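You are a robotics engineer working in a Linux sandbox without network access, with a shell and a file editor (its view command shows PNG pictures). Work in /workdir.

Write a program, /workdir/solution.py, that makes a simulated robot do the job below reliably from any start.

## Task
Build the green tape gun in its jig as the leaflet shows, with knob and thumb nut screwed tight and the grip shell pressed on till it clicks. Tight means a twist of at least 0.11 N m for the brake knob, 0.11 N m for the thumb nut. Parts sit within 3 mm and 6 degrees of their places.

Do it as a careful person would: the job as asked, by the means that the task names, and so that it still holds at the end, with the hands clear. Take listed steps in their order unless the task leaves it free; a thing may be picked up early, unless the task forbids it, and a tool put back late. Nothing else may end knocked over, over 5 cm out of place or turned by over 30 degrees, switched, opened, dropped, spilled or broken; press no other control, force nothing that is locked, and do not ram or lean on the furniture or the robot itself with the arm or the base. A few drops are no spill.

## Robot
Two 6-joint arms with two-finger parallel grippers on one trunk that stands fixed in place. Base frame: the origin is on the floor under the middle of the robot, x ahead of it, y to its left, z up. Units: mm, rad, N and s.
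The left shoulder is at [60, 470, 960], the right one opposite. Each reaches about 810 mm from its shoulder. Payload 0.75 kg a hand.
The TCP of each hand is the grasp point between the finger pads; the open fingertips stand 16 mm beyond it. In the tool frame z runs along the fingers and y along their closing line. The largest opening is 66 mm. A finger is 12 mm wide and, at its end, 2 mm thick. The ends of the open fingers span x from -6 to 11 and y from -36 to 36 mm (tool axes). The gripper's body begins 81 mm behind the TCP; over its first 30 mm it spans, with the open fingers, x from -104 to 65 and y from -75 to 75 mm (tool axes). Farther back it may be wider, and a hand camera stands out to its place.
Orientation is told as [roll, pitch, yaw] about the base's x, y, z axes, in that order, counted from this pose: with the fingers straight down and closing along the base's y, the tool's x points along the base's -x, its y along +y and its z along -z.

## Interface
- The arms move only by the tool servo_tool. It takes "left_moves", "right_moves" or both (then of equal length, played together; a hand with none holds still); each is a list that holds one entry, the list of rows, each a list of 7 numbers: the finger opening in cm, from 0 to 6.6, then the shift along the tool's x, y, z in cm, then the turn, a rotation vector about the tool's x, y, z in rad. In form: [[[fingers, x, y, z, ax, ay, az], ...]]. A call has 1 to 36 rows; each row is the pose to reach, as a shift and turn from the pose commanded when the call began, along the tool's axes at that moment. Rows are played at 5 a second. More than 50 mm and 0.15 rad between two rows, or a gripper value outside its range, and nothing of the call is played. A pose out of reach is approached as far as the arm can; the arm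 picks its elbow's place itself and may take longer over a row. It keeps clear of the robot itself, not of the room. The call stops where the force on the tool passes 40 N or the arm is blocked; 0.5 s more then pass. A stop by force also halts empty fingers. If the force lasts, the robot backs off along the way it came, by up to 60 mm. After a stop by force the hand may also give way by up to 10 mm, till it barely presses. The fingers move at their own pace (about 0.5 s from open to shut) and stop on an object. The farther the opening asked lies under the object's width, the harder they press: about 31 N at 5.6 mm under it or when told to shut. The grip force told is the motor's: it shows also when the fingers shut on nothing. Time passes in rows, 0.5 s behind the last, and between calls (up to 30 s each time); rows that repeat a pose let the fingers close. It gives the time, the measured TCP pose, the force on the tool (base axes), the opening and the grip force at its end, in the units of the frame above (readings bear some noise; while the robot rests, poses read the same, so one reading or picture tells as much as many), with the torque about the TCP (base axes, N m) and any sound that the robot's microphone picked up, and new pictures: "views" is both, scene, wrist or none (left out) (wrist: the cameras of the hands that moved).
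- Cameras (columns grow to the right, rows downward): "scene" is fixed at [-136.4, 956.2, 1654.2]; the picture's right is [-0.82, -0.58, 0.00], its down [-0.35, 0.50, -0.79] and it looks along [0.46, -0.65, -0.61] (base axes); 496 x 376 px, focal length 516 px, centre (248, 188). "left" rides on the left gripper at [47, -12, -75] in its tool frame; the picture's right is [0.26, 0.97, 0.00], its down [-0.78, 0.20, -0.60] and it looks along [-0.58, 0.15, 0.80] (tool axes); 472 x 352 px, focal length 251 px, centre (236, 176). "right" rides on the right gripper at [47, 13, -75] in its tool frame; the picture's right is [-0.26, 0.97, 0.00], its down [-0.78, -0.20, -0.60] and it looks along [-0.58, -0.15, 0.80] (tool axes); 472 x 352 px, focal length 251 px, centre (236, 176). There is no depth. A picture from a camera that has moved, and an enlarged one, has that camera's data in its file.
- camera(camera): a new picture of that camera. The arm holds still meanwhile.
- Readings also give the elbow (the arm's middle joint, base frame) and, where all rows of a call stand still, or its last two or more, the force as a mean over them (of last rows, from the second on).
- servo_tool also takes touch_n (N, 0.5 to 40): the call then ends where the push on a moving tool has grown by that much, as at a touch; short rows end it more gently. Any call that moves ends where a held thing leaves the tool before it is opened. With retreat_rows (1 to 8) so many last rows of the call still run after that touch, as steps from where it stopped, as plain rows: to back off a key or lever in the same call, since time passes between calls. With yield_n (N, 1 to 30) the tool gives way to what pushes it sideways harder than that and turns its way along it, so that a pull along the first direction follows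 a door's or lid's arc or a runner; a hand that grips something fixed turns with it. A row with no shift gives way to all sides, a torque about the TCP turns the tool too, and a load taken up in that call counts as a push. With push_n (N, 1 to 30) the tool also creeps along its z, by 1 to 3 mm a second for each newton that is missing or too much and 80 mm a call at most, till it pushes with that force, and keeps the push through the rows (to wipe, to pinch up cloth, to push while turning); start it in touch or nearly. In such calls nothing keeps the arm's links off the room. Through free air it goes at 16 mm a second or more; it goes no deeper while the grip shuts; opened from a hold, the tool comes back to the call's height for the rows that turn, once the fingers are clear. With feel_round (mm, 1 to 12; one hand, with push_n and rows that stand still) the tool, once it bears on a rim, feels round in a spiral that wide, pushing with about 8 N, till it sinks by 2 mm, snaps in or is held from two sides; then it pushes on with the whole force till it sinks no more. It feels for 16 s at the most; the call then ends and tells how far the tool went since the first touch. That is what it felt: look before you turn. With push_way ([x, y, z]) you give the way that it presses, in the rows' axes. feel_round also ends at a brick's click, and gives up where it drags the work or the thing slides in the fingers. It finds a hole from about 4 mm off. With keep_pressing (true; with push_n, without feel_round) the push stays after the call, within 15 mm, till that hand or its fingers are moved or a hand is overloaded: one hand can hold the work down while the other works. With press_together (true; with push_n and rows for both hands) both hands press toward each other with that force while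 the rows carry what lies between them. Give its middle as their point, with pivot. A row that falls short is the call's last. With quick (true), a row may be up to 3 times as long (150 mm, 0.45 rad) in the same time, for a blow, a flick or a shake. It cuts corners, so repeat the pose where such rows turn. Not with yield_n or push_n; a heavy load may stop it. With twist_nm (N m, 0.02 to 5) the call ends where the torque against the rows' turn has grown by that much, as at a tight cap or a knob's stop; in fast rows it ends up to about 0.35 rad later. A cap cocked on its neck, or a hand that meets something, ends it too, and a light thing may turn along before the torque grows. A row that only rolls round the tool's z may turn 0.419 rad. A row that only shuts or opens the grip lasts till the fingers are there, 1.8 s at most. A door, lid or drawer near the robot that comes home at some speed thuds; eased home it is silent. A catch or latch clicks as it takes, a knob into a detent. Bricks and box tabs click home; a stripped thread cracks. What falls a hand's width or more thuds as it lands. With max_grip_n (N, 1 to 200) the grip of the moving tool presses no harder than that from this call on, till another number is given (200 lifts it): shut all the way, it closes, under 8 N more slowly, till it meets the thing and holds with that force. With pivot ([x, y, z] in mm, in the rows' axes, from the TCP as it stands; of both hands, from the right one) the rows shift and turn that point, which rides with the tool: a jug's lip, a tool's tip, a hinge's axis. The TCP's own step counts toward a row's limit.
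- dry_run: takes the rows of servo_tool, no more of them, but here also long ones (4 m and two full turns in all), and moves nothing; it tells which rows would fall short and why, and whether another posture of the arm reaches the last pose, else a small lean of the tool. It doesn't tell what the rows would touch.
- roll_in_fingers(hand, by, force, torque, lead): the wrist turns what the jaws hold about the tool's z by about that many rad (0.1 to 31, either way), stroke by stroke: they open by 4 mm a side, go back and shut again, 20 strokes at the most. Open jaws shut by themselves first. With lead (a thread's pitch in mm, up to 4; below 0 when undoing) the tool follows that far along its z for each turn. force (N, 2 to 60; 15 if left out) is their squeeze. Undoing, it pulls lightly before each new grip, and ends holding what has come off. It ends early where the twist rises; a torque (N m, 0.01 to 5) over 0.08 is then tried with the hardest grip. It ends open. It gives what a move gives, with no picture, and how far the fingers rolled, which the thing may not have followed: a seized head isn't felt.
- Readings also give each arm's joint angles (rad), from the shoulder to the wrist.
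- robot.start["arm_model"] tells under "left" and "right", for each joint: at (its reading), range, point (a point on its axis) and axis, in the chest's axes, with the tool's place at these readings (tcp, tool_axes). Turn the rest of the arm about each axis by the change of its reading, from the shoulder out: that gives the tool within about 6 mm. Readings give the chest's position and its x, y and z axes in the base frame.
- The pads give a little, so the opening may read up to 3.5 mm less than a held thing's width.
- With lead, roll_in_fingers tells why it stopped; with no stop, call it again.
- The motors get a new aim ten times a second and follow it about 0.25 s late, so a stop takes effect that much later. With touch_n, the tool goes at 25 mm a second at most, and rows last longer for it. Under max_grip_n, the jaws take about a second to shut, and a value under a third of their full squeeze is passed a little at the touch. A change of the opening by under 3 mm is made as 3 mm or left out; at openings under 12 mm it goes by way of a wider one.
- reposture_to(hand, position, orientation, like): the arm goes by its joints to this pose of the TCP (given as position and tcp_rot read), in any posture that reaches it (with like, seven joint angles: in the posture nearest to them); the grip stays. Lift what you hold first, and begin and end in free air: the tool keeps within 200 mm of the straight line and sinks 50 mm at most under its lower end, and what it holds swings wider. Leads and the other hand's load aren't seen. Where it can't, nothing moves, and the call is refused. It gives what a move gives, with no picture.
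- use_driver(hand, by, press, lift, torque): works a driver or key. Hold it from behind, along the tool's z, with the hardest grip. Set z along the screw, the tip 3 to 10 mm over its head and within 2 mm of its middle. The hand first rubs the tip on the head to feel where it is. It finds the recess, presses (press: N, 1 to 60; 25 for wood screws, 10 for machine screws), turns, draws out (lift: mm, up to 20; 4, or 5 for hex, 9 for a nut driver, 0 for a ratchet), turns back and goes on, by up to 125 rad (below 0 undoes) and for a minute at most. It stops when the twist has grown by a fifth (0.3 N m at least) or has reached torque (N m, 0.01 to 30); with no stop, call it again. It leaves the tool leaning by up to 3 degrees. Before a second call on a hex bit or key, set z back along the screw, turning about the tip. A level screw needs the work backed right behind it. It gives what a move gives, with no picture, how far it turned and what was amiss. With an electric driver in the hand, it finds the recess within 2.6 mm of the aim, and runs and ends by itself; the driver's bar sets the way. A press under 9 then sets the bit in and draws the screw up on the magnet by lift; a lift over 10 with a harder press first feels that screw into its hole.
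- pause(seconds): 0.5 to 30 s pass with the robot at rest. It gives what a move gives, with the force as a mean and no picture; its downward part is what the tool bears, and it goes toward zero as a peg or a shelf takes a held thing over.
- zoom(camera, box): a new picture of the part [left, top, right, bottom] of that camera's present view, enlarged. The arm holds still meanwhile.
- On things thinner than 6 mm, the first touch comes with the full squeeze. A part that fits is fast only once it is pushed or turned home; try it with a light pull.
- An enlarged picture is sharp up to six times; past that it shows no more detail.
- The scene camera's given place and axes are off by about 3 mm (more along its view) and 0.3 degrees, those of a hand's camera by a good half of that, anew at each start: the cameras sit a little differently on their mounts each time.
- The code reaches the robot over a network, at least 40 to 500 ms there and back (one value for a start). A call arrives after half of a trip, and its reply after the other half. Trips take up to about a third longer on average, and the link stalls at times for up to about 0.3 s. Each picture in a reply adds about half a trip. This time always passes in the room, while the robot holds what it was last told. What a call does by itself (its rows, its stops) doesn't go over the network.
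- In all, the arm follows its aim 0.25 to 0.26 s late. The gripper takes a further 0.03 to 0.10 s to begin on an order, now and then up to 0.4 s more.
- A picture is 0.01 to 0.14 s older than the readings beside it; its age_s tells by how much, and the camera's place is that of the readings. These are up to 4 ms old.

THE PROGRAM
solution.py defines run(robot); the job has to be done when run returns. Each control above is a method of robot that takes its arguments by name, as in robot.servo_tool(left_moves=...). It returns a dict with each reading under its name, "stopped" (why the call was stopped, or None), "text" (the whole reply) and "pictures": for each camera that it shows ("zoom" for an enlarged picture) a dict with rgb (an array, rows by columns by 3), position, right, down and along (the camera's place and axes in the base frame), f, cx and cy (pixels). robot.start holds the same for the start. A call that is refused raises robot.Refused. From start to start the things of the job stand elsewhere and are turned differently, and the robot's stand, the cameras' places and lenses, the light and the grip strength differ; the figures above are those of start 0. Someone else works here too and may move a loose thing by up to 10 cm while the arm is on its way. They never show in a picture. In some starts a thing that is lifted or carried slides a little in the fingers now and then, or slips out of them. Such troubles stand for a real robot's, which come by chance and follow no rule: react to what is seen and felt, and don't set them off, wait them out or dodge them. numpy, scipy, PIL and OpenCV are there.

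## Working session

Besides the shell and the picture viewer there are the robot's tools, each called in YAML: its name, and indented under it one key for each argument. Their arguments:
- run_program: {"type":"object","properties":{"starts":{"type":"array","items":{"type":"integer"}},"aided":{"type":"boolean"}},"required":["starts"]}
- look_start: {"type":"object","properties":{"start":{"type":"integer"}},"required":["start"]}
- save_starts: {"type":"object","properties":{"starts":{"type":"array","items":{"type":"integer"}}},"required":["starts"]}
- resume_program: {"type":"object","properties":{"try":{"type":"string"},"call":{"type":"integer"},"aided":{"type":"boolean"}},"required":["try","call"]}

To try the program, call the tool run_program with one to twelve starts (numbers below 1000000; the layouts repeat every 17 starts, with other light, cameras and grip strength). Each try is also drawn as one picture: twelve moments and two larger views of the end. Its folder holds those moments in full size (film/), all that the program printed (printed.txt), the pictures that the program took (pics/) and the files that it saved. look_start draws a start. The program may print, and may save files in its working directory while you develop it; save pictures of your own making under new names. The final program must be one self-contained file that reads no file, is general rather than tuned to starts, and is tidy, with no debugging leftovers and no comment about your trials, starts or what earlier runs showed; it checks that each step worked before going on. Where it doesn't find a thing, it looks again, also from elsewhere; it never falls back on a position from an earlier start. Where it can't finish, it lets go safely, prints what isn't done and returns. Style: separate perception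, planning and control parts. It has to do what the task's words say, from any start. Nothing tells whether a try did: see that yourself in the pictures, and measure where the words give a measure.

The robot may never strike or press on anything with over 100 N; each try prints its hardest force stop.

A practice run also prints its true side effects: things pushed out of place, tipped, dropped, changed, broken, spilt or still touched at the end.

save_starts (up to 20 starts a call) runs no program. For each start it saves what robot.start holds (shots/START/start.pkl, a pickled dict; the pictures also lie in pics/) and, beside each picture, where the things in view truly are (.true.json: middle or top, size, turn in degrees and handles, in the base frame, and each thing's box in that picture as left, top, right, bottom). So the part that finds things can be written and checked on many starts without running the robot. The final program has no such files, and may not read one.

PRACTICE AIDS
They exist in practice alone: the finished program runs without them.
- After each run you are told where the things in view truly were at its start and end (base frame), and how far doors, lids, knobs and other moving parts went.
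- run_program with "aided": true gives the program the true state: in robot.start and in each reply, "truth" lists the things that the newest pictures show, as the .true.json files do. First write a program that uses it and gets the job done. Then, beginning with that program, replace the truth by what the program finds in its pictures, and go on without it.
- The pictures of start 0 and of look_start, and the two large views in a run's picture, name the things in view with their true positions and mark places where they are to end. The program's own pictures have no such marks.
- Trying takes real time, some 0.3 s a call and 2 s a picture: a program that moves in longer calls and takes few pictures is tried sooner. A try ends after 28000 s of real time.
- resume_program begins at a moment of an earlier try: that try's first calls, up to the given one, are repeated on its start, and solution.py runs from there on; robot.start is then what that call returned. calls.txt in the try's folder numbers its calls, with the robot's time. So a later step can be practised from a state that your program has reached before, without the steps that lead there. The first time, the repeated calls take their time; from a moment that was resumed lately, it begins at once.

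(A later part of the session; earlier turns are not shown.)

```bash
cd /workdir; cat src/80_job.py
```

```text
# ======================================================================
# The job: every step is checked, and a failed one is taken up afresh
# ======================================================================

# Base-frame views for the left arm (x, y, z, heading, lean); the right arm mirrors them.
PARK = (330, 430, 1020, 0, 0)
SURVEY = np.array([(330, 430, 990, -70, 5), (500, 430, 1010, -70, 5), (410, 320, 1050, -10, -20),
                   (480, 220, 980, 50, 0), (340, 130, 1000, -30, -10), (440, 170, 1010, -55, 0)])
SURVEY_SHIFTS = [(0, 0, 0, 0, 0), (-45, -35, -20, 25, 0), (20, 50, -15, -20, 12)]
SEARCH_ORDER = ("roll", "hub", "shell", "cheek", "wiper", "rubber", "knob", "washer", "nut", "guide")
SQUEEZE = dict(washer=8, hub=25, roll=30, knob=20, guide=20, rubber=20, wiper=22, cheek=28, nut=20, shell=28)
STEPS_PER_PART = 30
SNUG, TIGHT = 0.1, 0.18


class Setback(Exception):
    """A step did not work out."""


def expect(condition, complaint):
    if not condition:
        raise Setback(complaint)


def expect_done(stopped):
    expect(not stopped, f"the arm was stopped ({stopped})")


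class Job:
    def __init__(self, robot):
        self.robot = robot
        self.calibration = Calibration(robot.start)
        self.scene = Scene()
        self.eyes = Eyes(robot, self.calibration, self.scene)
        self.planner = Planner(self.calibration)
        self.arms = {side: Arm(robot, side, self.calibration) for side in SIDES}
        self.searches = 0
        self.failed_picks = []
        self.misfit = self.at_post = False

    def trace(self, *what):
        pass

    # ---- getting about

    def other(self, arm):
        return self.arms[opposite(arm.side)]

    @staticmethod
    def posture(arm, view):
        x, y, z, heading, lean = view
        sign = 1 if arm.side == "left" else -1
        return arm.linkage.solve(rigid(tool_rotation(sign * heading, lean), [x, sign * y, z]))

    def obstacles(self, without=None):
        return Obstacles(self.scene.clouds(without))

    @staticmethod
    def hand_body(arm):
        return Placed(arm.pose, None, hand_mesh(int(round(arm.width))), "hand")

    def arm_cloud(self, arm):
        """Points on an arm's hand and forearm, and on what it holds."""
        ball = FOREARM_RADIUS * unit(grid(*[np.linspace(-1, 1, 4)] * 3))
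        clouds = [apply(arm.pose, self.hand_body(arm).mesh.cloud), *(self.calibration.forearm(arm.side, arm.joints)[:, None] + ball)]
        return np.concatenate(clouds + ([apply(arm.pose @ arm.held, arm.part.mesh.cloud)] if arm.part else []))

    def travel(self, arm, joints):
        """Move to the joints by a way that is clear of the things and of the other arm."""
        expect(arm.linkage.room(joints) > -0.05, "the place is out of reach")
        points, margins = roomy(hand_cloud(int(max(arm.width, arm.opening))))
        if arm.part:
            load = apply(arm.held, arm.part.mesh.cloud[::12])
            points, margins = np.r_[points, load], np.r_[margins, np.full(len(load), 6.0)]
        obstacles = Obstacles(self.scene.clouds() + [self.arm_cloud(self.other(arm))])
        way = self.planner.way(arm.side, arm.goal, joints, (points, margins), obstacles)
        stopped = arm.sweep(way, 22 if arm.part else 32)
        if stopped == ASTRAY:
            arm.jump(joints - [0, 0.2, 0, 0, 0, 0])
            stopped = arm.sweep([arm.goal, joints], 22)
        expect_done(stopped)

    def come_over(self, arm, pose, offset):
        """Travel to the offset from the pose, or to as much of it as is within reach."""
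        self.park(self.other(arm))
        choices = arm.readings_for(np.array([shifted(pose, share * offset) for share in (1, 0.8, 0.6, 0.4)]))
        self.travel(arm, choices[np.argmax(arm.linkage.room(choices) > 0)])

    def park(self, arm):
        joints = self.posture(arm, PARK)
        if np.abs(joints - arm.goal).max() > 0.1:
            self.travel(arm, joints)

    # ---- finding things

    def tour(self, shift, move):
        """Pictures of the table from both hands: (side, picture, joints, opening)."""
        views = []
        for arm in self.arms.values():
            for view in SURVEY + shift:
                move(arm, self.posture(arm, view))
                views.append((arm.side, self.eyes.picture(arm.side), arm.joints, arm.width))
            move(arm, self.posture(arm, PARK))
        return views

    def get_bearings(self):
        """Look the table over: where the board, the cameras, the hands and the parts truly are."""
        for arm in self.arms.values():
            arm.jump(self.posture(arm, PARK))
        for shift in SURVEY_SHIFTS:
            views = self.tour(shift, lambda arm, joints: arm.sweep([arm.goal, joints], 36))
            shots = self.eyes.orient(views)
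            if shots:
                self.scene.note_surroundings(shots)
                for name in SEARCH_ORDER:
                    self.note_part(PARTS[name], shots)
                self.scene.note_clutter(shots)
                return
        raise Setback("the board with the jig was not found")

    def note_part(self, part, shots):
        body = find_part(part, shots, self.scene.others(part.name))
        if body is not None:
            self.scene.put(part, body.pose)
            self.trace("found", part, apply(body.pose, part.mesh.centre))

    def search(self, part):
        """Look for a lost part: on its post if it was lost there, and over the table from other places each time."""
        for arm in self.arms.values():
            arm.opening = WIDEST
            self.park(arm)
        self.searches += 1
        if self.at_post and self.searches % 2:
            self.scene.put(part, self.scene.seat(part))
            self.see_seated(part)
        else:
            shift = SURVEY_SHIFTS[self.searches % len(SURVEY_SHIFTS)]
            self.note_part(part, self.eyes.placed_shots(self.tour(shift, self.travel)))
            expect(part.name in self.scene.bodies, "not found")

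    def watch(self, arm, targets, anew=False):
        """Bring the other hand to where its camera sees the targets from the side, or from a new side."""
        watcher = self.other(arm)
        watching = self.eyes.has_in_view(watcher, targets.mean(0))
        if watching and not anew:
            return
        eyes = np.array([(hand.pose @ CAMERA_MOUNTS[hand.side])[:3, 3] for hand in (arm, watcher)[:1 + watching]])
        pose = self.planner.viewpoint(watcher.side, targets, eyes, Obstacles(self.scene.clouds() + [self.arm_cloud(arm)]))
        if pose is not None:
            watcher.opening = WIDEST
            with contextlib.suppress(Setback):
                self.travel(watcher, watcher.readings_for(pose))

    def look_at(self, part, pose, first, also=None):
        """Shots of a part that should be at the pose: from the first arm, and from the other if it has it in view."""
        centre = apply(pose, part.mesh.centre)
        focus = centre if also is None else (centre + also) / 2
        radius = part.mesh.radius + np.linalg.norm(focus - centre) + 10
        arms = [first] + [self.other(first)] * self.eyes.has_in_view(self.other(first), centre)
        body = Placed(pose, None, part.mesh, part.name)
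        return self.eyes.look({arm: [body, self.hand_body(self.other(arm))] for arm in arms}, focus, radius)

    def examine(self, arm, part, pose, measure, looks, also=None):
        """Measure a part that should be at the pose; while in doubt, the other hand looks from elsewhere."""
        for look in range(looks):
            if look:
                self.watch(arm, sight_marks(part, pose), anew=True)
            shots = self.look_at(part, pose, arm, also)
            match = measure(shots, self.scene.others(part.name))
            arm.seen_from(match.eye)
            self.trace("held" if arm.part else "seen", part, shots, *match[:3])
            confirmed = match.support > 0.7 or shots[0].camera is not shots[-1].camera or is_near(part, match.pose, pose, 8, 20)
            if is_sure(match) and confirmed:
                break
        return match

    def see_lying(self, arm, part):
        """Measure a loose part from close by; it counts as lost if it is not there."""
        pose = self.scene.bodies[part.name].pose
        match = self.examine(arm, part, pose, functools.partial(measure_lying, part, pose), 2)
        del self.scene.bodies[part.name]
        expect(is_sure(match), "not where it was")
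        self.scene.put(part, match.pose)
        return match.pose

    def see_held(self, arm, also=None):
        """Measure how the part lies in the hand; returns its pose."""
        self.check_hold(arm)
        match = self.examine(arm, arm.part, arm.pose @ arm.held,
                             lambda *seen: measure_held(arm.part, arm.pose, arm.held, arm.width, *seen), 2, also)
        if is_sure(match) or match.support > 0.4 and is_near(arm.part, match.pose, arm.pose @ arm.held, 8, 15):
            arm.held = inverse(arm.pose) @ match.pose
        return arm.pose @ arm.held

    # ---- taking and passing on

    def check_hold(self, arm):
        if arm.width < 0.5 * arm.span:
            arm.part = None
            raise Setback("slipped out of the fingers")

    def shut_on(self, arm, part, pose, grasp, leeway):
        """Grip the part; the fingers open again unless they find it as wide as it should be."""
        opening = arm.opening
        arm.relax()
        arm.squeeze(SQUEEZE[part.name])
        self.trace("shut", part, arm.width, grasp.width)
        if not 0.7 * grasp.width - 1 < arm.width < grasp.width + leeway:
            arm.open_to(opening)
            return False
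        arm.part, arm.held, arm.span = part, inverse(arm.pose) @ pose, grasp.width
        return True

    def shunned(self, pick):
        """The extra cost of a pick that is like one that has failed."""
        return sum(6.0 for pose in self.failed_picks if np.less(gap(pose, pick.pose), (12, 20)).all())

    def approach_part(self, part, option):
        """Come over the planned pose and look again; that pose moved with the part, or None if it lies otherwise."""
        arm, planned = self.arms[option.side], self.scene.bodies[part.name].pose
        arm.opening = option.opening
        self.come_over(arm, option.pose, 40 * approach(option.pose))
        pose = nearest_equivalent(part, self.see_lying(arm, part), planned)
        self.scene.put(part, pose)
        target = pose @ inverse(planned) @ option.pose
        in_reach = arm.linkage.room(arm.readings_for(target, arm.goal)) > 0.005
        return target if in_reach and is_near(part, pose, planned, 6, 9) else None

    def pick(self, part):
        self.scene.put(part, right_way_up(part, self.scene.bodies[part.name].pose))
        surroundings = self.scene.bodies[part.name].pose, self.obstacles(), self.obstacles(part.name)
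        self.planner.may_flip = surroundings[0][2, 2] < 0.7
        pick = self.planner.route(part, *surroundings, self.shunned)
        if pick is None or len(self.failed_picks) > 2 and not self.at_post:
            return self.nudge(part, self.planner.nudge(part, *surroundings))
        target = self.approach_part(part, pick)
        if target is None:
            return
        arm, way, pose = self.arms[pick.side], approach(target), self.scene.bodies[part.name].pose
        self.failed_picks.append(target)
        stopped = arm.close_in(target, way, 14)
        self.trace("at grasp", part, arm.side, arm.miss(target), pick.cost, pick.grasp.cost)
        if stopped or not self.shut_on(arm, part, pose, pick.grasp, 7):
            arm.shift(40 * way)
            raise Setback("the fingers missed it")
        del self.scene.bodies[part.name]
        arm.shift(UP * max(40, self.at_post * (ENTRY[part.name] + 12 - mouth_of(part, pose)[2])))
        self.failed_picks, self.misfit, self.at_post = [], False, False
        self.see_held(arm)

    def nudge(self, part, plan):
        """Slide a part that cannot be taken as it lies along the table."""
        self.failed_picks = []
        if plan is None:
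            del self.scene.bodies[part.name]
            raise Setback("no hand can take it as it seems to lie")
        arm, result = self.arms[plan.start.side], plan.stops[-1] @ inverse(self.scene.bodies[part.name].pose)
        target = self.approach_part(part, plan.start)
        if target is None:
            return
        stopped = arm.close_in(target, approach(target), 14)
        if plan.presses and not stopped:
            arm.touch_down(8)
            arm.bear(3)
            arm.bear(4)
        if not (stopped or any(arm.shift(leg, 5) for leg in plan.legs)):
            self.scene.put(part, result @ self.scene.bodies[part.name].pose)
        self.trace("nudged", part, plan.legs, plan.presses, apply(arm.pose, FINGERTIP), arm.force)
        arm.relax()
        arm.shift(8 * (UP if plan.presses else -unit(plan.legs[0])))
        arm.shift(40 * approach(target))
        arm.open_to(WIDEST)
        self.see_lying(arm, part)

    def pass_on(self, arm):
        """Bring the held part one step nearer to its seat."""
        self.check_hold(arm)
        move = self.planner.next_move(arm.side, arm.part, Grasp(inverse(arm.held), arm.width, 0), self.obstacles())
        self.trace("move", arm.part, arm.side, move and move[0])
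        if move is None:
            part = arm.part
            self.lay_aside(arm)
            self.see_lying(arm, part)
        else:
            {"seat": self.seat, "hand over": self.hand_over, "set down": self.set_down}[move[0]](arm, move[1])

    def hand_over(self, giver, meeting):
        part, taker, taking = giver.part, self.other(giver), meeting.taking
        self.park(taker)
        self.travel(giver, giver.readings_for(meeting.place))
        giver.relax()
        self.check_hold(giver)
        expected = giver.pose @ giver.held
        taker.opening = taking.opening
        self.travel(taker, taker.readings_for(expected @ taking.pose @ rigid(None, -UP * 45)))
        blockers = [self.hand_body(giver), Placed(expected, None, part.mesh, part.name)]
        shots = self.eyes.look({taker: blockers}, apply(expected, part.mesh.centre), part.mesh.radius + 12)
        match = measure_offered(part, expected, shots, self.scene.others())
        self.trace("offered", part, shots, *match[:3])
        pose = nearest_equivalent(part, match.pose, expected)
        target, back = pose @ taking.pose, -(pose @ taking.pose)[:3, 2]
        waiting, as_planned = taker.pose, gap(pose, expected)[1] < 30
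        if is_sure(match) and not as_planned and is_pinched(part, inverse(giver.pose) @ pose, giver.width):
            giver.held = inverse(giver.pose) @ pose
        taken = is_sure(match) and as_planned and not taker.close_in(target, back, 22)
        self.trace("at grasp", part, taker.side, taker.miss(target))
        if not (taken and self.shut_on(taker, part, pose, taking.grasp, 2)):
            taker.glide(waiting)
            self.park(taker)
            giver.open_to(0)
            self.see_held(giver)
            raise Setback("the other hand could not take it over")
        giver.part = None
        giver.open_to(giver.width + 14)
        giver.shift(-50 * giver.pose[:3, 2])
        self.see_held(taker)
        self.park(giver)

    def let_go(self, arm, spare=10):
        """Open the fingers and draw them back."""
        part, pose = arm.part, arm.pose @ arm.held
        arm.relax()
        arm.open_to(arm.width + spare)
        arm.part = None
        self.scene.put(part, pose)
        arm.shift(42 * approach(arm.pose))

    def set_down(self, arm, option):
        place = option.pose @ arm.held
        self.come_over(arm, option.pose, UP * 30)
        self.watch(arm, sight_marks(arm.part, arm.pose @ arm.held))
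        self.see_held(arm)
        arm.glide(nearest_equivalent(arm.part, place, arm.pose @ arm.held) @ inverse(arm.held), 5)
        self.let_go(arm)

    def lay_aside(self, arm):
        """Lay the part on a free spot of the board, in whatever way the hand can."""
        part = arm.part
        option = self.planner.lay_down(arm.side, part, Grasp(inverse(arm.held), arm.width, 0), self.obstacles())
        expect(np.isfinite(option.cost), "no place to lay it down")
        self.come_over(arm, option.pose, UP * 30)
        arm.glide(option.pose, 5)
        self.let_go(arm)

    # ---- seating

    def line_up(self, arm, slant):
        """Hold the part over its post, a shade against the way it would skid; returns the seat, turned as the part is."""
        part = arm.part
        for _ in range(3):
            pose = self.see_held(arm, tip_of(part))
            seat = nearest_equivalent(part, self.scene.seat(part), pose) @ slant
            above = shifted(seat, UP * hover_height(part) - 0.5 * arm.lean())
            miss, tilt = np.linalg.norm((mouth_of(part, above) - mouth_of(part, pose))[:2]), gap(seat, pose)[1]
            self.trace("line up", part, mouth_of(part, above) - mouth_of(part, pose), tilt)
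            expect(miss < 25 and tilt < 25, "it has shifted in the fingers")
            expect_done(arm.settle(above @ inverse(arm.held), UP, 0.8))
            if miss < 2.5 and tilt < 2:
                break
        return seat

    def lower(self, arm, seat, enough, reach=0.0):
        """Lower the part to the pose; while it stays above the height that is enough, press and rub it, so far each way."""
        def mouth():
            return mouth_of(arm.part, arm.pose @ arm.held)

        arm.glide(seat @ inverse(arm.held), 4)
        self.trace("lower", arm.part, 0, mouth() - mouth_of(arm.part, seat), arm.force)
        if mouth()[2] < enough:
            return True
        for force, side in ((3, -1), (3, 1), (5, -1), (7, 1), (9, 0)):
            arm.bear(force)
            if side and mouth()[2] >= enough and (reach or not arm.part.round):
                off = (mouth() - mouth_of(arm.part, seat)) @ arm.lean()
                arm.rub(seat[:3, 3], side * reach - off, 0 if arm.part.round else 3)
            self.trace("lower", arm.part, force, mouth() - mouth_of(arm.part, seat), arm.force)
            if mouth()[2] < enough:
                break
        sunk = mouth()[2] < enough
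        arm.relax()
        return sunk

    def let_settle(self, arm, seat):
        """Ease the fingers so that the part can sink onto its pegs; they shut again unless it does.  Returns its pose."""
        arm.open_to(arm.width + 5)
        pose = self.see_held(arm, tip_of(arm.part))
        if is_on_post(arm.part, seat, pose):
            return pose
        arm.squeeze(SQUEEZE[arm.part.name])
        return self.see_held(arm, tip_of(arm.part))

    def enter(self, arm, seat):
        """Get the lined-up part started on its post and see that it is; returns its height over the seat."""
        part = arm.part
        start = shifted(seat, UP * max(hover_height(part) - HOVER - 6.5, RELEASE.get(part.name, 0)) - 0.5 * arm.lean())
        for _ in range(2):
            sunk = self.lower(arm, start, ENTRY[part.name] - 2.3, 3.0)
            pose = self.see_held(arm, tip_of(part))
            if part.name in SLANTS and not is_on_post(part, seat, pose) and is_on_post(part, seat, shifted(pose, -4.5 * UP)):
                pose = self.let_settle(arm, seat)
            if is_on_post(part, seat, pose):
                return mouth_of(part, pose)[2] - part.seat[2, 3]
            if not (sunk and is_on_post(part, seat, shifted(pose, -3.5 * UP))):
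                break
        arm.shift(UP * (ENTRY[part.name] + 16 - mouth_of(part, pose)[2]))
        self.at_post = False
        raise Setback("it did not go onto its post")

    def seat(self, arm, option):
        """Slip the part over its post, see that it went on, lower it and let go."""
        part = arm.part
        release, hover, planned = RELEASE.get(part.name, 0), hover_height(part), option.pose @ arm.held
        slant = rigid(nearest_equivalent(part, part.seat, planned)[:3, :3].T @ planned[:3, :3])
        self.come_over(arm, shifted(option.pose, UP * (hover - release)), UP * 18)
        expect_done(arm.glide(shifted(option.pose, UP * (hover - release)), 6))
        self.watch(arm, sight_marks(part, shifted(part.seat, UP * hover)))
        seat = self.line_up(arm, slant)
        self.at_post, self.searches = True, 0
        height = self.enter(arm, seat)
        seat = nearest_equivalent(part, self.scene.seat(part), seat) @ slant
        while height > release + 3:
            height = max(height - 9, release)
            if not self.lower(arm, shifted(seat, UP * height), part.seat[2, 3] + height + 3.5):
                break
        self.let_go(arm)
        self.scene.put(part, shifted(seat, UP * (release if part.name in THREADED else 0)))

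    def see_seated(self, part):
        """Look at the part on its post; returns how high above its seat it is."""
        arm = min(self.arms.values(), key=lambda arm: gap(arm.pose, part.seat)[0])
        pose = self.scene.bodies[part.name].pose
        arm.open_to(WIDEST)
        self.watch(arm, sight_marks(part, pose))
        if not self.eyes.has_in_view(arm, apply(pose, part.mesh.centre)):
            arm = self.other(arm)
        seat = nearest_equivalent(part, self.scene.seat(part), pose)
        match = self.examine(arm, part, pose, functools.partial(measure_seated, part, seat), 3)
        del self.scene.bodies[part.name]
        expect(is_sure(match), "not seen on its post")
        self.scene.put(part, match.pose)
        expect(is_on_post(part, seat, match.pose), "it is not on its post")
        return (centred(part, match.pose) - centred(part, seat))[2, 3]

    # ---- making fast

    def screw(self, part):
        """Turn the part down its thread stroke by stroke, until it twice withstands the full twist."""
        side, poses = self.planner.stroke(part, self.obstacles(part.name))
        expect(side, "no hand can turn it")
        arm, opening = self.arms[side], GRASPS[part.name][0].width + 12
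        height = (centred(part, self.scene.bodies[part.name].pose) - centred(part, part.seat))[2, 3]
        arm.opening = opening
        self.come_over(arm, shifted(poses[len(poses) // 2], UP * height), UP * 30)
        self.eyes.look({arm: []}, top_of(part), 40)
        poses = self.scene.frame.pose @ poses
        arm.glide(shifted(poses[len(poses) // 2], UP * height))
        arm.pass_through(shifted(poses[len(poses) // 2::-2], UP * height))
        turned, stops = 0.0, 0
        while stops < 3:
            expect(turned < 10 * 360, "it does not come tight")
            start = shifted(poses[0], UP * max(height - turned / 360, 0))
            if np.linalg.norm(arm.miss(start)) > 2.5:
                expect_done(arm.settle(start, UP, 2.0))
            first, arm.opening = arm.pose, 0
            self.trace("stroke", part, arm.miss(start), stops, turned)
            step, twist, grip = (3, TIGHT, FULL_GRIP) if stops else (7.4, SNUG, 16)
            stopped = arm.pass_through(screwed(first, self.scene.seat(part), 5 * (len(poses) - 1), step),
                                       fingers_first=True, twist_nm=twist, max_grip_n=grip)
            angle, width = gap(first, arm.pose)[1], arm.width
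            self.trace("turned", part, angle, width, arm.force, stopped)
            turned += angle
            stops = stops + 1 if stopped and "torque" in stopped and (angle < 15 or stops < 2) else 0
            arm.opening = opening
            if stopped:
                arm.open_to(opening)
            back = shifted(poses[:int(angle / 5) + 1], UP * max(height - turned / 360, 0))
            arm.pass_through(np.r_[back[:0:-2], back[:1], back[:1]], fingers_first=True, quick=True, max_grip_n=FULL_GRIP)
            if abs(width - GRASPS[part.name][0].width) > 4:
                arm.shift(UP * 30)
                raise Setback("the fingers missed it")
        self.scene.put(part, self.scene.seat(part))
        arm.shift(UP * 16)
        arm.pass_through(shifted(poses[:len(poses) // 2], UP * 16))
        arm.shift(30 * approach(arm.pose))

    def push_down(self, part, place, forces):
        """Press on a place of the part with the shut fingertips, harder each time, until it clicks; True if it did."""
        option = self.planner.touch(place + UP * 9, self.obstacles(part.name), [-UP * 15])
        expect(np.isfinite(option.cost), "no hand can press on it")
        arm = self.arms[option.side]
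        arm.opening = 0
        self.come_over(arm, option.pose, UP * 20)
        expect_done(arm.settle(option.pose, UP, 1.5))
        arm.touch_down(11)
        self.trace("touch", part, apply(arm.pose, FINGERTIP) - place, arm.force)
        for force in forces:
            if arm.clicked or arm.bear(force):
                break
            self.trace("pushed", part, force, apply(arm.pose, FINGERTIP) - place, arm.force)
        arm.relax()
        arm.shift(UP * 14)
        arm.shift(26 * approach(option.pose))
        return arm.clicked

    def press_shell(self, part, height):
        """Press on the middle of the shell, then on its ends, until it is heard to click."""
        return any(arm.clicked for arm in self.arms.values()) or any(
            self.push_down(part, apply(self.scene.seat(part), [x, 0, part.height + height]), range(6, 31, 4))
            for x in (0, 28, -28))

    def finish(self, part):
        """Bring a part that is on its post all the way home; True once it is there."""
        height = self.see_seated(part)
        if part.name == "shell":
            self.misfit = not self.press_shell(part, max(height, 0))
            return not self.misfit
        if part.name in THREADED:
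            self.screw(part)
            self.calibration.loosen(3, 1)
            height = self.see_seated(part)
        elif height > 2.5:
            self.push_down(part, top_of(part) + UP * height, (3, 6))
            height = self.see_seated(part)
        self.misfit = height > 2.5 and part.name not in THREADED
        return height < 2.5

    # ---- the whole

    def step(self, part):
        """Do what comes next for the part; True when it is fitted."""
        holders = [arm for arm in self.arms.values() if arm.part]
        if holders:
            self.pass_on(holders[0])
        elif part.name not in self.scene.bodies:
            self.search(part)
        elif is_on_post(part, self.scene.seat(part), self.scene.bodies[part.name].pose) and not self.misfit:
            return self.finish(part)
        else:
            self.pick(part)
        return False

    def fit(self, part):
        self.failed_picks, self.at_post, self.planner.whim = [], False, 0.0
        self.calibration.loosen(0.7, 0.2)
        for arm in self.arms.values():
            arm.clicked = False
        for _ in range(STEPS_PER_PART):
            try:
                if self.step(part):
                    self.scene.note_fitted(part)
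                    return True
            except Exception as trouble:
                print(f"{part.name}: {trouble}")
                self.planner.whim = min(self.planner.whim + 0.6, 2.0)
        return False

    def stand_back(self):
        """Lay down whatever is held and take both hands clear."""
        for arm in self.arms.values():
            for action in (self.lay_aside, self.park) if arm.part else (self.park,):
                try:
                    action(arm)
                except Exception as trouble:
                    print(f"{arm.side} hand: {trouble}")


def run(robot):
    job, left = Job(robot), list(PARTS)
    try:
        job.get_bearings()
        while left and job.fit(PARTS[left[0]]):
            left.pop(0)
    except Exception as trouble:
        print(trouble)
    job.stand_back()
    print("Not done: " + ", ".join(left) if left else "The tape gun is built.")
```

```bash
cd /workdir; cat src/50_planning.py
```

```text
# ======================================================================
# Planning: grasps, clearance, routes from hand to hand, ways and strokes
# ======================================================================

FINGERTIP = np.array([3.6, 0.0, 16.0])
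WIDEST, FOREARM_RADIUS = 66.0, 45.0
Grasp = namedtuple("Grasp", "pose width cost")
Option = namedtuple("Option", "cost side grasp pose opening")
Meeting = namedtuple("Meeting", "cost place taking")
Nudge = namedtuple("Nudge", "start legs stops presses")


def pinches(places, width, depths, pitches, turn=np.eye(3), sides=(0,), cost=0.0):
    """Grasps that close along the turned y axis, pitched about it, with the tips so deep past each place."""
    return [Grasp(rigid(turn, place) @ rigid(tool_rotation(side, pitch)) @ rigid(None, UP * depth - FINGERTIP), width,
                  cost + 0.3 * number + 0.12 * (max(depths) - depth))
            for number, place in enumerate(places) for depth in depths for pitch in pitches for side in sides]


def heights(*values):
    return [UP * value for value in values]


ABOVE, AROUND, BOTH = range(-60, 61, 10), range(-165, 181, 15), (0, 180)
GRASPS = {
    "washer": pinches(heights(2), 34, [4], ABOVE),
    "hub": pinches(heights(55), 22, [7], ABOVE),
    "roll": pinches([(0, 44.5, 40)], 13, [7], ABOVE, sides=BOTH),
    "knob": pinches(heights(8), 29.5, [5, 2], AROUND),
    "guide": pinches(heights(41, 30), 14, [7, 3.5], AROUND),
    "rubber": pinches(heights(40, 30), 30, [7], AROUND),
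    "wiper": pinches(heights(40, 30), 13.8, [6], AROUND, sides=BOTH)
    + pinches(heights(25.75), 51.5, [4, 1.5], AROUND, rot_x(90), BOTH, 1.0),
    "cheek": pinches([(x, 0, 3.5) for x in (0, 12, 24, 36)], 28, [5], ABOVE, sides=BOTH),
    "nut": pinches(heights(7.4), 24, [4.5, 2, 0], AROUND),
    "shell": pinches([(x, 0, 10.5) for x in (0, 16, -16, 32, -32, 44, -44)], 33, [4], range(-70, 71, 10), sides=BOTH),
}
# For parts that lie awkwardly.
SPARE_GRASPS = {
    "washer": pinches(heights(2), 34, [2, 1], ABOVE, cost=1.0) + pinches([(0, 0, 2)], 4, [-7], [0], rot_x(90), BOTH, 1.0),
    "hub": pinches([(0, 33.5, 42)], 3, [6], ABOVE, sides=BOTH, cost=1.0),
    "roll": pinches(heights(24), 48, [-34], [0], rot_x(90), BOTH, 1.0),
    "knob": pinches(heights(8), 16, [-2], [0], rot_x(90), BOTH, 1.0),
    "guide": pinches(heights(46, 35), 14, [4, 1.5], AROUND, cost=1.0)
    + pinches(heights(25.75), 51.5, [3], [0], rot_x(90), BOTH, 1.0),
    "rubber": pinches(heights(45, 35), 30, [3], AROUND, cost=1.0)
    + pinches(heights(25.75), 51.5, [3], [0], rot_x(90), BOTH, 1.0),
    "wiper": pinches([(0, 4.5, z) for z in (25.75, 40, 11.5)], 13.8, [1.5], ABOVE, rot_z(90) @ rot_y(90), BOTH, 1.5),
    "cheek": pinches([(x, 0, 3.5) for x in (0, 24, 42)], 28, [2.5], ABOVE, sides=BOTH, cost=1.0)
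    + pinches([(x, -8, 3.5) for x in (0, 24, -24)], 7, [6], ABOVE, rot_x(90), BOTH, 1.0),
    "nut": pinches(heights(6), 12, [-1], [0], rot_x(90), BOTH, 1.0),
    "shell": pinches([(x, 0, 8) for x in (0, 28, -28)], 33, [4, 1], AROUND, sides=BOTH, cost=1.0)
    + pinches([(x, 0, 7.1) for x in (0, 28, -28)], 14.2, [0], AROUND, rot_x(90), BOTH, 1.0),
}
# Height of each part's underside where it meets its post, and how far above its seat it is let go.
ENTRY = dict(washer=78, hub=78, roll=78, knob=78, guide=61.5, rubber=74.4, wiper=61.5, cheek=74.4, nut=74.4, shell=33.4)
RELEASE = dict(washer=7, roll=18, knob=4, nut=6)
# The shell's pegs are short enough to take it at a slant (degrees), which saves reach.
SLANTS = dict(shell=(0, 7, -7))
THREADED = ("knob", "nut")
HOVER, RUN_UP, ROOM_FOR_TWO_HANDS = 5.0, 11.0, 20.0


def poses_of(grasps):
    return np.array([grasp.pose for grasp in grasps])


def cost_of(option):
    return option.cost


def right_way_up(part, pose):
    """Of the poses in which the part looks the same, the most upright one."""
    return max((pose @ twin for twin in part.twins), key=lambda turn: round(turn[2, 2], 3))


def nearest_equivalent(part, pose, present):
    """Of the poses equivalent to the first, the one turned least from the present one."""
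    turns = [pose @ twin for twin in part.twins]
    if part.round:
        turns = [rigid(rotation_between(present[:3, 2], turn[:3, 2]) @ present[:3, :3], turn[:3, 3]) for turn in turns]
    return min(turns, key=lambda turn: gap(turn, present)[1])


def centred(part, pose):
    return pose @ rigid(None, part.mesh.centre)


def is_near(part, pose, other, mm, degrees):
    return np.less(gap(centred(part, nearest_equivalent(part, pose, other)), centred(part, other)), (mm, degrees)).all()


def mouth_of(part, pose):
    """The middle of the face that points down."""
    return apply(pose, UP * (0 if pose[2, 2] > 0 else part.height))


def tip_of(part):
    """Where the part meets its post."""
    return np.r_[part.seat[:2, 3], ENTRY[part.name]]


def top_of(part):
    """A place on the seated part's top that is clear of its post."""
    return apply(part.seat, [0, 44.5 if part.name == "roll" else 0, part.height])


def sight_marks(part, pose):
    """Places on a part that a camera should be able to see."""
    return apply(pose, [part.mesh.centre, UP * 0, UP * part.height])


def is_on_post(part, seat, pose):
    seat = nearest_equivalent(part, seat, pose)
    mouth = mouth_of(part, pose)
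    offset = mouth - mouth_of(part, seat)
    return np.linalg.norm(offset[:2]) < 3.5 and offset[2] > -4 and mouth[2] < ENTRY[part.name] - 1.9 and gap(seat, pose)[1] < 10


def screwed(pose, axis, degrees, step):
    """The hand's poses as it turns clockwise about the axis, bearing down a little and following the thread."""
    angles = eased(degrees / step) * degrees
    poses = axis @ spin(2, -np.radians(angles)) @ inverse(axis) @ pose
    return shifted(poses, -np.outer(angles / 360 + np.minimum(angles / 20, 1.0), UP))


def stands_in(part, grasp):
    """Whether the hand is above the part when that is upright."""
    return min((twin @ grasp.pose)[2, 2] for twin in part.twins) < -0.45


def hover_height(part):
    """How far above its seat a part is lined up."""
    return ENTRY[part.name] + HOVER - part.seat[2, 3]


def approach(poses):
    """The direction from which a hand comes down on a grasp."""
    return unit(UP - poses[..., :3, 2])


@functools.lru_cache(maxsize=None)
def hand_mesh(opening):
    return Mesh(hand_solids(opening))


@functools.lru_cache(maxsize=None)
def hand_cloud(opening):
    """Points on a hand, with the room that each needs: little at the tips, more behind."""
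    mesh = hand_mesh(opening)
    points = np.r_[mesh.corners, mesh.points, mesh.surface(2.5)[0]]
    margins = np.clip(1.4 + 0.06 * (FINGERTIP[2] - points[:, 2]), 1.4, 9.0)
    size = 2 ** np.round(np.log2(2 * margins))[:, None]
    kept = np.unique(np.c_[points // size, size], axis=0, return_index=True)[1]
    return points[kept], margins[kept]


def overhang(grasp):
    """How far the fingertips reach under the upright part."""
    return -apply(grasp.pose, FINGERTIP + grid([-5, 5], [-grasp.width / 2, grasp.width / 2], [0]))[:, 2].min()


def roomy(cloud):
    """The points with the wider margins that a move through the room needs."""
    return cloud[0], np.maximum(cloud[1], 6.0)


def beside_board(points):
    """How far the points lie outside the board's outline."""
    return (np.abs(points[..., :2]) - np.array(BOARD[:2]) / 2).max(-1)


def headroom(points):
    """How far the points are from the floor that the table and the board make."""
    return np.minimum(np.maximum(beside_board(points), points[..., 2]), points[..., 2] - TABLE_TOP)


def any_pinches(part, pose, turns):
    """Pinches of a lying part by a hand turned in these ways: poses, widths and how unsafe they are."""
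    centre = apply(pose, part.mesh.centre)
    cloud = np.float32((apply(pose, part.mesh.points[thinned(np.arange(len(part.mesh.points)), 900)]) - centre) @ turns)
    x, y, z = np.moveaxis(cloud, -1, 0)
    places = np.arange(-part.mesh.radius - 10, part.mesh.radius + 10, 5)
    first, second = np.array([[cloud[np.arange(len(turns)), (side * y - 0.2 * z - 1000 * (np.abs(x - place) > 5)).argmax(1)]
                               for place in places] for side in (1, -1)])
    places = np.broadcast_to(places[:, None], first.shape[:2])
    widths, middles = np.where(np.abs(first[..., 0] - places) > 5, 0, (first - second)[..., 1]), (first + second)[..., 1] / 2
    wedge = (widths - np.min([np.roll(widths, step, 0) for step in (-2, -1, 0, 1, 2)], 0)) / 2
    slant = np.degrees(np.arctan2(np.linalg.norm((first - second)[..., ::2], axis=-1), widths))
    skew = np.degrees(np.arctan(np.gradient(middles, 5, axis=0)))
    risks = wedge + (slant / 15) ** 2 + (skew / 20) ** 2 + np.abs(places) / 25
    kept = (widths > 6) & (widths < 50) & (wedge < 2) & (slant < 40)
    tips = np.stack([places, middles, np.maximum(first, second)[..., 2]], -1)[kept]
    hands = np.tile(rigid(None, centre), (len(tips), 1, 1))
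    hands[:, :3, :3] = turns[np.nonzero(kept)[1]]
    depths = np.array([3, 5, 8])
    hands = [shifted(hands, np.einsum("nij,nj->ni", hands[:, :3, :3], tips + UP * depth - FINGERTIP)) for depth in depths]
    return np.concatenate(hands), np.tile(widths[kept], 3), (risks[kept] + 6 / depths[:, None]).ravel()


def askew(part, closings):
    """By how many degrees the closing lines, in the part's axes, miss its nearest pair of faces."""
    shares = np.abs(closings)
    if part.round:
        shares[..., 0] = np.hypot(shares[..., 0], shares[..., 1])
    return np.degrees(np.arccos(np.minimum(shares.max(-1), 1)))


def slid(part, pose, contact, legs):
    """The poses through which a lying part slides when a fingertip takes it along the legs by the contact."""
    centre, stops = apply(pose, part.mesh.centre), []
    spread = np.linalg.norm((apply(pose, part.mesh.cloud) - centre)[:, :2], axis=1).mean() ** 2
    for step in np.repeat(legs, 6, axis=0) / 6:
        lever = (contact - centre) * [1, 1, 0]
        slide = (spread * step + lever * (lever @ step)) / (spread + lever @ lever)
        turn = rotation(np.cross(lever, slide) / spread)
        pose = rigid(turn, centre + slide - turn @ centre) @ pose
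        centre, contact = centre + slide, contact + step
        stops.append(pose)
    return stops


def shoves(part, pose):
    """Pushes against the sides of a lying part, though never uphill."""
    centre, cloud = apply(pose, part.mesh.centre), apply(pose, part.mesh.cloud)
    along = unit(pose[:3, (np.ptp(part.mesh.corners, axis=0) * np.hypot(*pose[:2, :3])).argmax()] * [1, 1, 0])
    face = np.abs(pose[2, :3]).argmax()
    downhill = pose[:3, face] * pose[2, face] * (not part.round)
    for way in (rot_z(turn) @ along for turn in range(0, 360, 90)):
        ahead, aside = (cloud - centre) @ way, (cloud - centre) @ np.cross(UP, way)
        offsets = np.array([0, -0.75, 0.75][:1 + 2 * (aside.max() > 20)]) * aside.max()
        for offset, length in grid(offsets, (25, 50)) if way @ downhill > -0.15 else ():
            contact = centre + way * ahead[np.abs(aside - offset) < 6].min() + offset * np.cross(UP, way)
            yield Nudge(contact - RUN_UP * way, [way * (RUN_UP + length)], slid(part, pose, contact, [way * length]), False)


def drags(part, pose):
    """Pulls on the top of a level part: along the board if need be, and then towards the robot."""
    end = max(part.mesh.radius - 22, 0)
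    for x, along, back in grid(np.unique([-end, 0, end]), range(-200, 201, 50), (35, 70)):
        contact = apply(pose, [x, 0, part.height * (pose[2, 2] > 0)])
        legs = [np.array([0, along, 0])] * bool(along) + [np.array([-back, 0, 0])]
        yield Nudge(contact + 6 * UP, legs, slid(part, pose, contact, legs), True)


def hauls(part, pose):
    """Pulls that press a part which leans on the board's edge flat, and bring it onto the board."""
    end = max(part.mesh.radius - 14, 0)
    spots = grid(np.linspace(-end, end, 15), [0], [part.height * (pose[2, 2] > 0)])
    spot = spots[beside_board(apply(pose, spots)).argmin()]
    contact = apply(pose, spot)
    turn = rotation_between(pose[:3, 2] * np.sign(pose[2, 2]), UP) @ pose[:3, :3]
    flat = rigid(turn, np.r_[contact[:2], part.height] - turn @ spot)
    for heading, length in grid(range(0, 360, 30), (50, 80)) if beside_board(contact) < 24 else ():
        legs = [rot_z(heading)[:, 0] * length]
        stops = slid(part, flat, contact, legs)
        if legs[0] @ pose[:3, 2] * pose[2, 2] < -0.2 * length and beside_board(apply(stops[-1], part.mesh.centre)) < -10:
            yield Nudge(contact + 6 * UP, legs, stops, True)


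def nudges(part, pose):
    """The ways to slide a part as it lies; a low one can be taken along by its top."""
    yield from shoves(part, pose)
    if part.height < 20 and abs(pose[2, 2]) > 0.7:
        yield from drags(part, pose) if abs(pose[2, 2]) > 0.985 else hauls(part, pose)


class Obstacles:
    """Things to keep clear of, besides the floor."""

    def __init__(self, clouds):
        self.tree = cKDTree(np.concatenate(clouds))

    def clearance(self, poses, cloud, floor=True):
        """For each pose, the least share of its margin that a point keeps clear (3 at most)."""
        points, margins = cloud
        places = poses[:, None, :3, 3] + points @ poses[:, :3, :3].transpose(0, 2, 1)
        shares = np.full(len(poses), 3.0)
        if floor:
            shares = np.minimum(shares, (headroom(places) / margins).min(1))
        free = shares > 0.5
        for near, bound in ((margins < 4, 12.0), (margins >= 4, 27.0)):
            if near.any() and free.any():
                distances = self.tree.query(places[free][:, near], distance_upper_bound=bound)[0]
                shares[free] = np.minimum(shares[free], (distances / margins[near]).min(1))
                free = shares > 0.5
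        return shares


def crowding(shares):
    """The cost of having only so much clearance."""
    return np.where(shares > 0.6, 2.0 / np.maximum(shares, 0.6) ** 2 + 60 * np.maximum(0.85 - shares, 0), np.inf)


class Planner:
    """Chooses which hand takes a part, how, and by what way it gets to its seat."""

    TURNS = Rotation.random(1500, 0).as_matrix()
    DOWNWARD = np.array([rigid(tool_rotation(heading, lean, heading - twist))
                         for heading, lean, twist in grid(range(0, 360, 15), range(5, 61, 5), range(0, 360, 15))])

    def __init__(self, calibration):
        self.calibration = calibration
        self.dice, self.whim = np.random.default_rng(0), 0.0
        self.may_flip = False

    def equivalents(self, part, pose, step=15):
        """The poses in which the part would look and work the same; one that was found upright is kept so."""
        turns = spin(2, np.radians(np.arange(0, 360, step) if part.round else [0]))
        twins = np.array([twin for twin in part.twins if self.may_flip or twin[2, 2] > 0])
        return (pose @ twins[:, None] @ turns).reshape(-1, 4, 4)

    def strain(self, side, poses):
        """The cost of an arm's posture at each pose, infinite where out of reach; the whim varies plans after setbacks."""
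< truncated lines 315-377 >
        shoulders = apply(self.calibration.base, [linkage.shoulder for linkage in self.calibration.linkages.values()])
        distances = min(np.linalg.norm(cloud - shoulders[:, None], axis=-1), key=np.mean)
        return cost + distances.mean() / 10 - np.ptp(distances) / 10

    def nudge(self, part, pose, around, beside):
        """The slide with the shut fingertips that leaves a part easiest to take, or None."""
        def room(place):
            points = apply(place, cloud)
            return headroom(points[points[:, 2] > points[:, 2].mean()]).min()

        cloud, plans = part.mesh.cloud[::5], []
        for nudge in nudges(part, pose):
            if min(map(room, nudge.stops)) < min(room(pose) - 2, 4):
                continue
            start = min((self.touch(nudge.start + UP * rise, around, np.cumsum(nudge.legs, 0))
                         for rise in ([0] if nudge.presses else [-2, 1, 4])), key=cost_of)
            if np.isfinite(start.cost):
                grazes = sum(beside.tree.query(apply(stop, cloud), distance_upper_bound=3)[0].min() < 2 for stop in nudge.stops)
                cost = start.cost / 2 + np.linalg.norm(nudge.legs, axis=1).sum() / 50 + 5 * grazes
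                plans.append((cost + self.promise(part, nudge.stops[-1], beside), nudge._replace(start=start)))
        return min(plans, key=lambda plan: plan[0], default=(0, None))[1]

    def seatings(self, side, part, grasps, obstacles):
        """The best way to put the part on its seat with each of the grasps."""
        release = RELEASE.get(part.name, 0)
        seats = (self.equivalents(part, part.seat, 10)[:, None] @ spin(0, np.radians(SLANTS.get(part.name, [0])))).reshape(-1, 4, 4)
        poses = shifted(seats, UP * release) @ poses_of(grasps)[:, None]
        costs = 1.5 * self.effort(side, poses, hover_height(part) + 6 - release) + 30 * np.abs(seats[:, 2, 1])
        return self.best_options(side, grasps, poses, costs, obstacles, (9,), obstacles)

    @staticmethod
    def free_places(part, turns, obstacles):
        """Poses in which the part, turned in one of these ways, rests on the board with room around it."""
        points = part.mesh.cloud[::10]
        spots = grid(np.arange(-105, 50, 25), np.arange(-260, 261, 30), [0.5])
        places = np.array([rigid(turn, spot - UP * (part.mesh.corners @ turn[2]).min()) for turn in turns for spot in spots])
        places = places[[np.abs(apply(place, points)[:, 0]).max() < BOARD[0] / 2 - 5 for place in places]]
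        return places[obstacles.clearance(places, (points, np.full(len(points), 9.0)), False) > 2.2]

    def lay_down(self, side, part, grasp, obstacles):
        """The easiest way to get a held part onto the board, as nearly upright as the hand can."""
        anyhow = [rot_x(roll) @ tool_rotation(0, lean) @ grasp.pose[:3, :3].T for roll, lean in grid((-35, 0, 35), (-30, 0, 30))]
        turns = [rot_z(heading) @ turn for heading in range(0, 360, 45) for turn in [np.eye(3)] + anyhow]
        places = self.free_places(part, turns, obstacles)
        poses = places @ grasp.pose
        tips = [poses @ np.r_[FINGERTIP + [0, y, 0], 1] for y in (-grasp.width / 2 - 6, grasp.width / 2 + 6)]
        poses = shifted(poses, np.outer(np.maximum(6 - np.min(tips, 0)[:, 2], 0), UP))[None]
        wrong = np.array([gap(nearest_equivalent(part, part.seat, place), place)[1] for place in places])
        costs = self.effort(side, poses, 40) + 3 * (places[:, 2, 2] < 0.999) + wrong / 30
        return self.best_options(side, [grasp], poses, costs, obstacles, (12,))[0]

    def set_downs(self, side, part, grasps, obstacles, seatings):
        """For each grasp, the best way to stand the part where a hand can take it straight to its seat."""
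        places = self.free_places(part, [rot_z(yaw) for yaw in range(0, 360, 360 if part.round else 30)], obstacles)
        rests = np.array([self.equivalents(part, place, 20) for place in places])
        seatings = sorted(seatings, key=lambda option: option.cost + 50 * (overhang(option.grasp) > -0.9))[:12]
        onward = [option.cost + self.effort(option.side, rests @ option.grasp.pose, 40).min(1) for option in seatings]
        own = self.effort(side, rests[:, None] @ poses_of(grasps[::1 + len(grasps) // 12])[:, None], 40).min((1, 2))
        numbers = np.argsort(np.min(onward, 0) + own)[:16]
        costs = [min(option.cost + self.picks(option.side, part, [option.grasp], places[number], obstacles, None)[0].cost
                     for option in seatings) for number in numbers]
        drops = np.clip([overhang(grasp) + 2.5 for grasp in grasps], 0, 5)
        poses = shifted(rests[numbers].reshape(-1, 4, 4) @ poses_of(grasps)[:, None], np.outer(drops, UP)[:, None])
        costs = self.effort(side, poses, 40) + np.repeat(costs, rests.shape[1])
        return self.best_options(side, grasps, poses, costs, obstacles, (12,))

    def handovers(self, part, giver, grasp, takings):
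        """Meetings of the hands in which the other one gets one of the takings' grasps, best first."""
        taker = opposite(giver)
        holder = Obstacles([apply(grasp.pose, hand_mesh(int(grasp.width + 4)).cloud)])
        itself = Obstacles([part.mesh.cloud])
        pairs = []
        for option in sorted((o for o in takings if np.isfinite(o.cost)), key=cost_of)[:24]:
            opening = int(min(option.grasp.width + 14, WIDEST))
            poses = self.equivalents(part, np.eye(4), 30) @ option.grasp.pose
            shares = np.min([holder.clearance(poses @ rigid(None, -UP * back), hand_cloud(width), False)
                             for back, width in ((12, opening), (0, opening), (0, int(option.grasp.width)))], 0)
            if itself.clearance(poses[:1], hand_cloud(opening), False)[0] > 0.8:
                pairs += [(option.cost + 2 * crowding(share) + 0.6 * (1 + pose[:3, 2] @ grasp.pose[:3, 2]) ** 2, option, pose, opening)
                          for share, pose in zip(shares, poses) if share > 1.0]
        meetings = []
        for cost, option, pose, opening in sorted(pairs, key=lambda pair: pair[0])[:8]:
            strain, place = self.meeting_place(giver, taker, inverse(grasp.pose) @ pose)
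            if np.isfinite(strain):
                meetings.append(Meeting(cost + strain, place, option._replace(pose=pose, opening=opening)))
        return sorted(meetings, key=cost_of)

    def meeting_place(self, giver, taker, relative):
        """The giver's pose over the board's near half at which both arms are most at ease."""
        middle = apply(self.calibration.base, [470, 0, 0])
        poses = np.tile(np.eye(4), (3, len(self.TURNS), 1, 1))
        poses[..., :3, :3] = self.TURNS
        poses[..., :3, 3] = np.array([[middle[0], middle[1] + y, 190] for y in (-70, 0, 70)])[:, None]
        poses = poses.reshape(-1, 4, 4)
        costs = 0.0
        for side, own in ((giver, poses), (taker, poses @ relative)):
            outward = own[:, 1, 2] * (1 if side == "left" else -1)
            costs = costs + 0.5 * (self.strain(side, own) + self.strain(side, own @ rigid(None, -UP * 50)))
            costs = costs + np.where((own[:, 2, 2] > 0.1) | (outward > -0.2), np.inf, 0.5 * own[:, 2, 2])
        return costs.min(), poses[costs.argmin()]

    def route(self, part, pose, around, beside, shunned):
        """The pick from which the part gets to its seat most easily; None if no hand can take it."""
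        usual, every = GRASPS[part.name], GRASPS[part.name] + SPARE_GRASPS[part.name]
        routes = [(np.inf, None)]
        for grasps, enough in ((usual, 18), (every, 48)):
            seatings = {side: self.seatings(side, part, grasps, beside) for side in SIDES}
            picks = [(pick.cost + shunned(pick), pick, seating) for side in SIDES for pick, seating
                     in zip(self.picks(side, part, grasps, pose, around, beside), seatings[side]) if np.isfinite(pick.cost)]
            routes += [(cost + min(seating.cost, 18 + 22 * (not stands_in(part, pick.grasp))), pick)
                       for cost, pick, seating in picks]
            picks.sort(key=lambda entry: entry[0])
            for cost, pick, _ in picks[:6] + picks[6:66:5]:
                takings = seatings[opposite(pick.side)]
                if cost + min(takings, key=cost_of).cost + 4 < min(route[0] for route in routes):
                    routes += [(cost + meeting.cost + 3, pick) for meeting in self.handovers(part, pick.side, pick.grasp, takings)]
            if min(route[0] for route in routes) < enough:
                break
        else:
            routes += [(pick.cost + shunned(pick) + 40, pick) for pick in self.makeshifts(part, pose, around, beside)]
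        return min(routes, key=lambda route: route[0])[1]

    def next_move(self, side, part, grasp, obstacles):
        """What to do with a held part: ("seat", "hand over" or "set down", how); None if nothing helps."""
        if askew(part, grasp.pose[:3, 1]) > 18:
            return None
        seating = self.seatings(side, part, [grasp], obstacles)[0]
        if np.isfinite(seating.cost):
            return "seat", seating
        other, every = opposite(side), GRASPS[part.name] + SPARE_GRASPS[part.name]
        seatings = {hand: self.seatings(hand, part, every, obstacles) for hand in SIDES}
        meetings = self.handovers(part, side, grasp, seatings[other])
        if meetings and meetings[0].cost < 15 and part.mesh.radius > ROOM_FOR_TWO_HANDS:
            return "hand over", meetings[0]
        onward = seatings[side] + seatings[other]
        setting = self.set_downs(side, part, [grasp], obstacles, onward)[0]
        if np.isfinite(setting.cost):
            return "set down", setting
        meetings = meetings or self.handovers(part, side, grasp, self.set_downs(other, part, every, obstacles, onward))
        return ("hand over", meetings[0]) if meetings else None

    def viewpoint(self, side, targets, eyes, obstacles):
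        """A pose whose camera sees the targets freely, from low down and across the views from the eyes; or None."""
        focus = targets.mean(0)
        heading, slope, roll, distance = grid(np.arange(0, 360, 15), (18, 30, 42, 54), np.arange(0, 360, 30), (215, 265)).T
        cameras = spin(2, np.radians(heading)) @ spin(1, np.radians(90 + slope)) @ spin(2, np.radians(roll))
        sights = cameras[:, :3, 2].copy()
        cameras[:, :3, 3] = focus - distance[:, None] * sights
        poses = cameras @ rigid(rot_x(-14)) @ inverse(self.calibration.mounts[side].pose)
        costs = self.strain(side, poses) + 4 * ((sights @ unit(focus - eyes).T) ** 2).sum(1) + (slope / 45) ** 2 + distance / 200
        some = np.argsort(costs)[:min(120, np.isfinite(costs).sum())]
        if not len(some):
            return None
        towards = unit(cameras[some, None, :3, 3] - targets)
        lines = targets[:, None] + towards[:, :, None] * np.arange(14, 170, 4)[:, None]
        hidden = (obstacles.tree.query(lines, distance_upper_bound=5)[0].min(-1) < 4).mean(1)
        costs = costs[some] + 8 * hidden
        some = some[np.argsort(costs)[:40]]
        forearms = self.calibration.forearm(side, self.calibration.joints(side, poses[some]))
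        clear = obstacles.tree.query(forearms)[0].min(1) > 1.7 * FOREARM_RADIUS
        clear &= obstacles.clearance(poses[some], roomy(hand_cloud(int(WIDEST)))) > 2.9
        return poses[some[clear.argmax()]] if clear.any() else None

    def way(self, side, first, last, cloud, obstacles):
        """Joints to pass through: the ends raised from the shoulder as little as keeps the hand clear."""
        ways = []
        for rise in (0.0, 0.06, 0.12, 0.2, 0.3, 0.42):
            ends = np.array([first, last])
            tops = self.calibration.tool(side, ends)[:, 2, 3]
            ends[:, 1] -= np.maximum(rise - (tops - tops.min()) / 650, 0)
            stops = [first, *ends, last]
            between = np.concatenate([np.linspace(a, b, 2 + int(np.abs(b - a).max() / 0.05)) for a, b in zip(stops, stops[1:])])
            poses = self.calibration.tool(side, between)
            shares = obstacles.clearance(poses, cloud)
            apart = np.minimum(*(np.linalg.norm(poses[:, :3, 3] - poses[end, :3, 3], axis=1) for end in (0, -1)))
            needed = np.minimum(0.8 * min(shares[0], shares[-1], 1.5) + apart / 40, 2.5)
            ways.append(((shares - needed).min(), stops))
            if ways[-1][0] >= 0:
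                break
        return max(ways, key=lambda way: way[0])[1]

    def strokes(self, side, part, obstacles, bend):
        """Clockwise turns about a threaded part with the elbow bent so much: the hand's poses, 5 degrees apart."""
        cloud = hand_cloud(int(GRASPS[part.name][0].width + 12))
        for grasp in pinches(heights(8), 0, [4], range(-60, 61, 5)):
            poses = part.seat @ spin(2, np.radians(np.arange(270, -271, -5))) @ grasp.pose
            joints = self.calibration.joints(side, poses)
            good = np.isfinite(self.strain(side, poses) + self.strain(side, shifted(poses, UP * 20)))
            good &= (joints[:, 2] > Linkage.CRANK + bend) & (np.abs(joints[:, 4]) > 0.22) & (np.abs(joints[:, 3]) < 1.5)
            good[1:] &= np.abs(np.diff(joints, axis=0)).max(1) < 0.3
            poses = poses[longest_run(good)]
            poses = poses[longest_run(obstacles.clearance(poses, cloud) > 1.1)] if len(poses) else poses
            spare = max(len(poses) - 29, 0)
            if len(poses):
                yield poses[spare // 2:len(poses) - (spare + 1) // 2]

    def stroke(self, part, obstacles):
        """The hand and the poses that turn a threaded part best, with a well bent elbow if that can be."""
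        for bend, least in ((0.6, 14), (0.45, 11), (0.25, 4)):
            strokes = [(side, poses) for side in SIDES for poses in self.strokes(side, part, obstacles, bend) if len(poses) >= least]
            if strokes:
                return max(strokes, key=lambda stroke: len(stroke[1]) * (0.6 - 0.4 * stroke[1][0, 2, 2]))
        return None, None

    def touch(self, place, obstacles, onward):
        """The best way to bring the shut fingertips to a place, and from there to the offsets."""
        options = []
        for side in SIDES:
            grasps = pinches([place], 0, [0], range(-55, 56, 5))
            poses = rigid(None, place) @ spin(2, np.radians(np.arange(0, 360, 10))) @ rigid(None, -place) @ poses_of(grasps)[:, None]
            costs = np.mean([self.strain(side, shifted(poses, offset)) for offset in onward], 0)
            costs += self.effort(side, poses, 20) - 4 * poses[..., 2, 2]
            options += self.best_options(side, grasps, poses, costs, obstacles, (0,))
        return min(options, key=cost_of)


def longest_run(flags):
    """The slice of the longest stretch of true flags."""
    changes = np.flatnonzero(np.diff(np.r_[0, flags, 0])).reshape(-1, 2)
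    return slice(*max(changes, key=lambda run: run[1] - run[0], default=(0, 0)))
```

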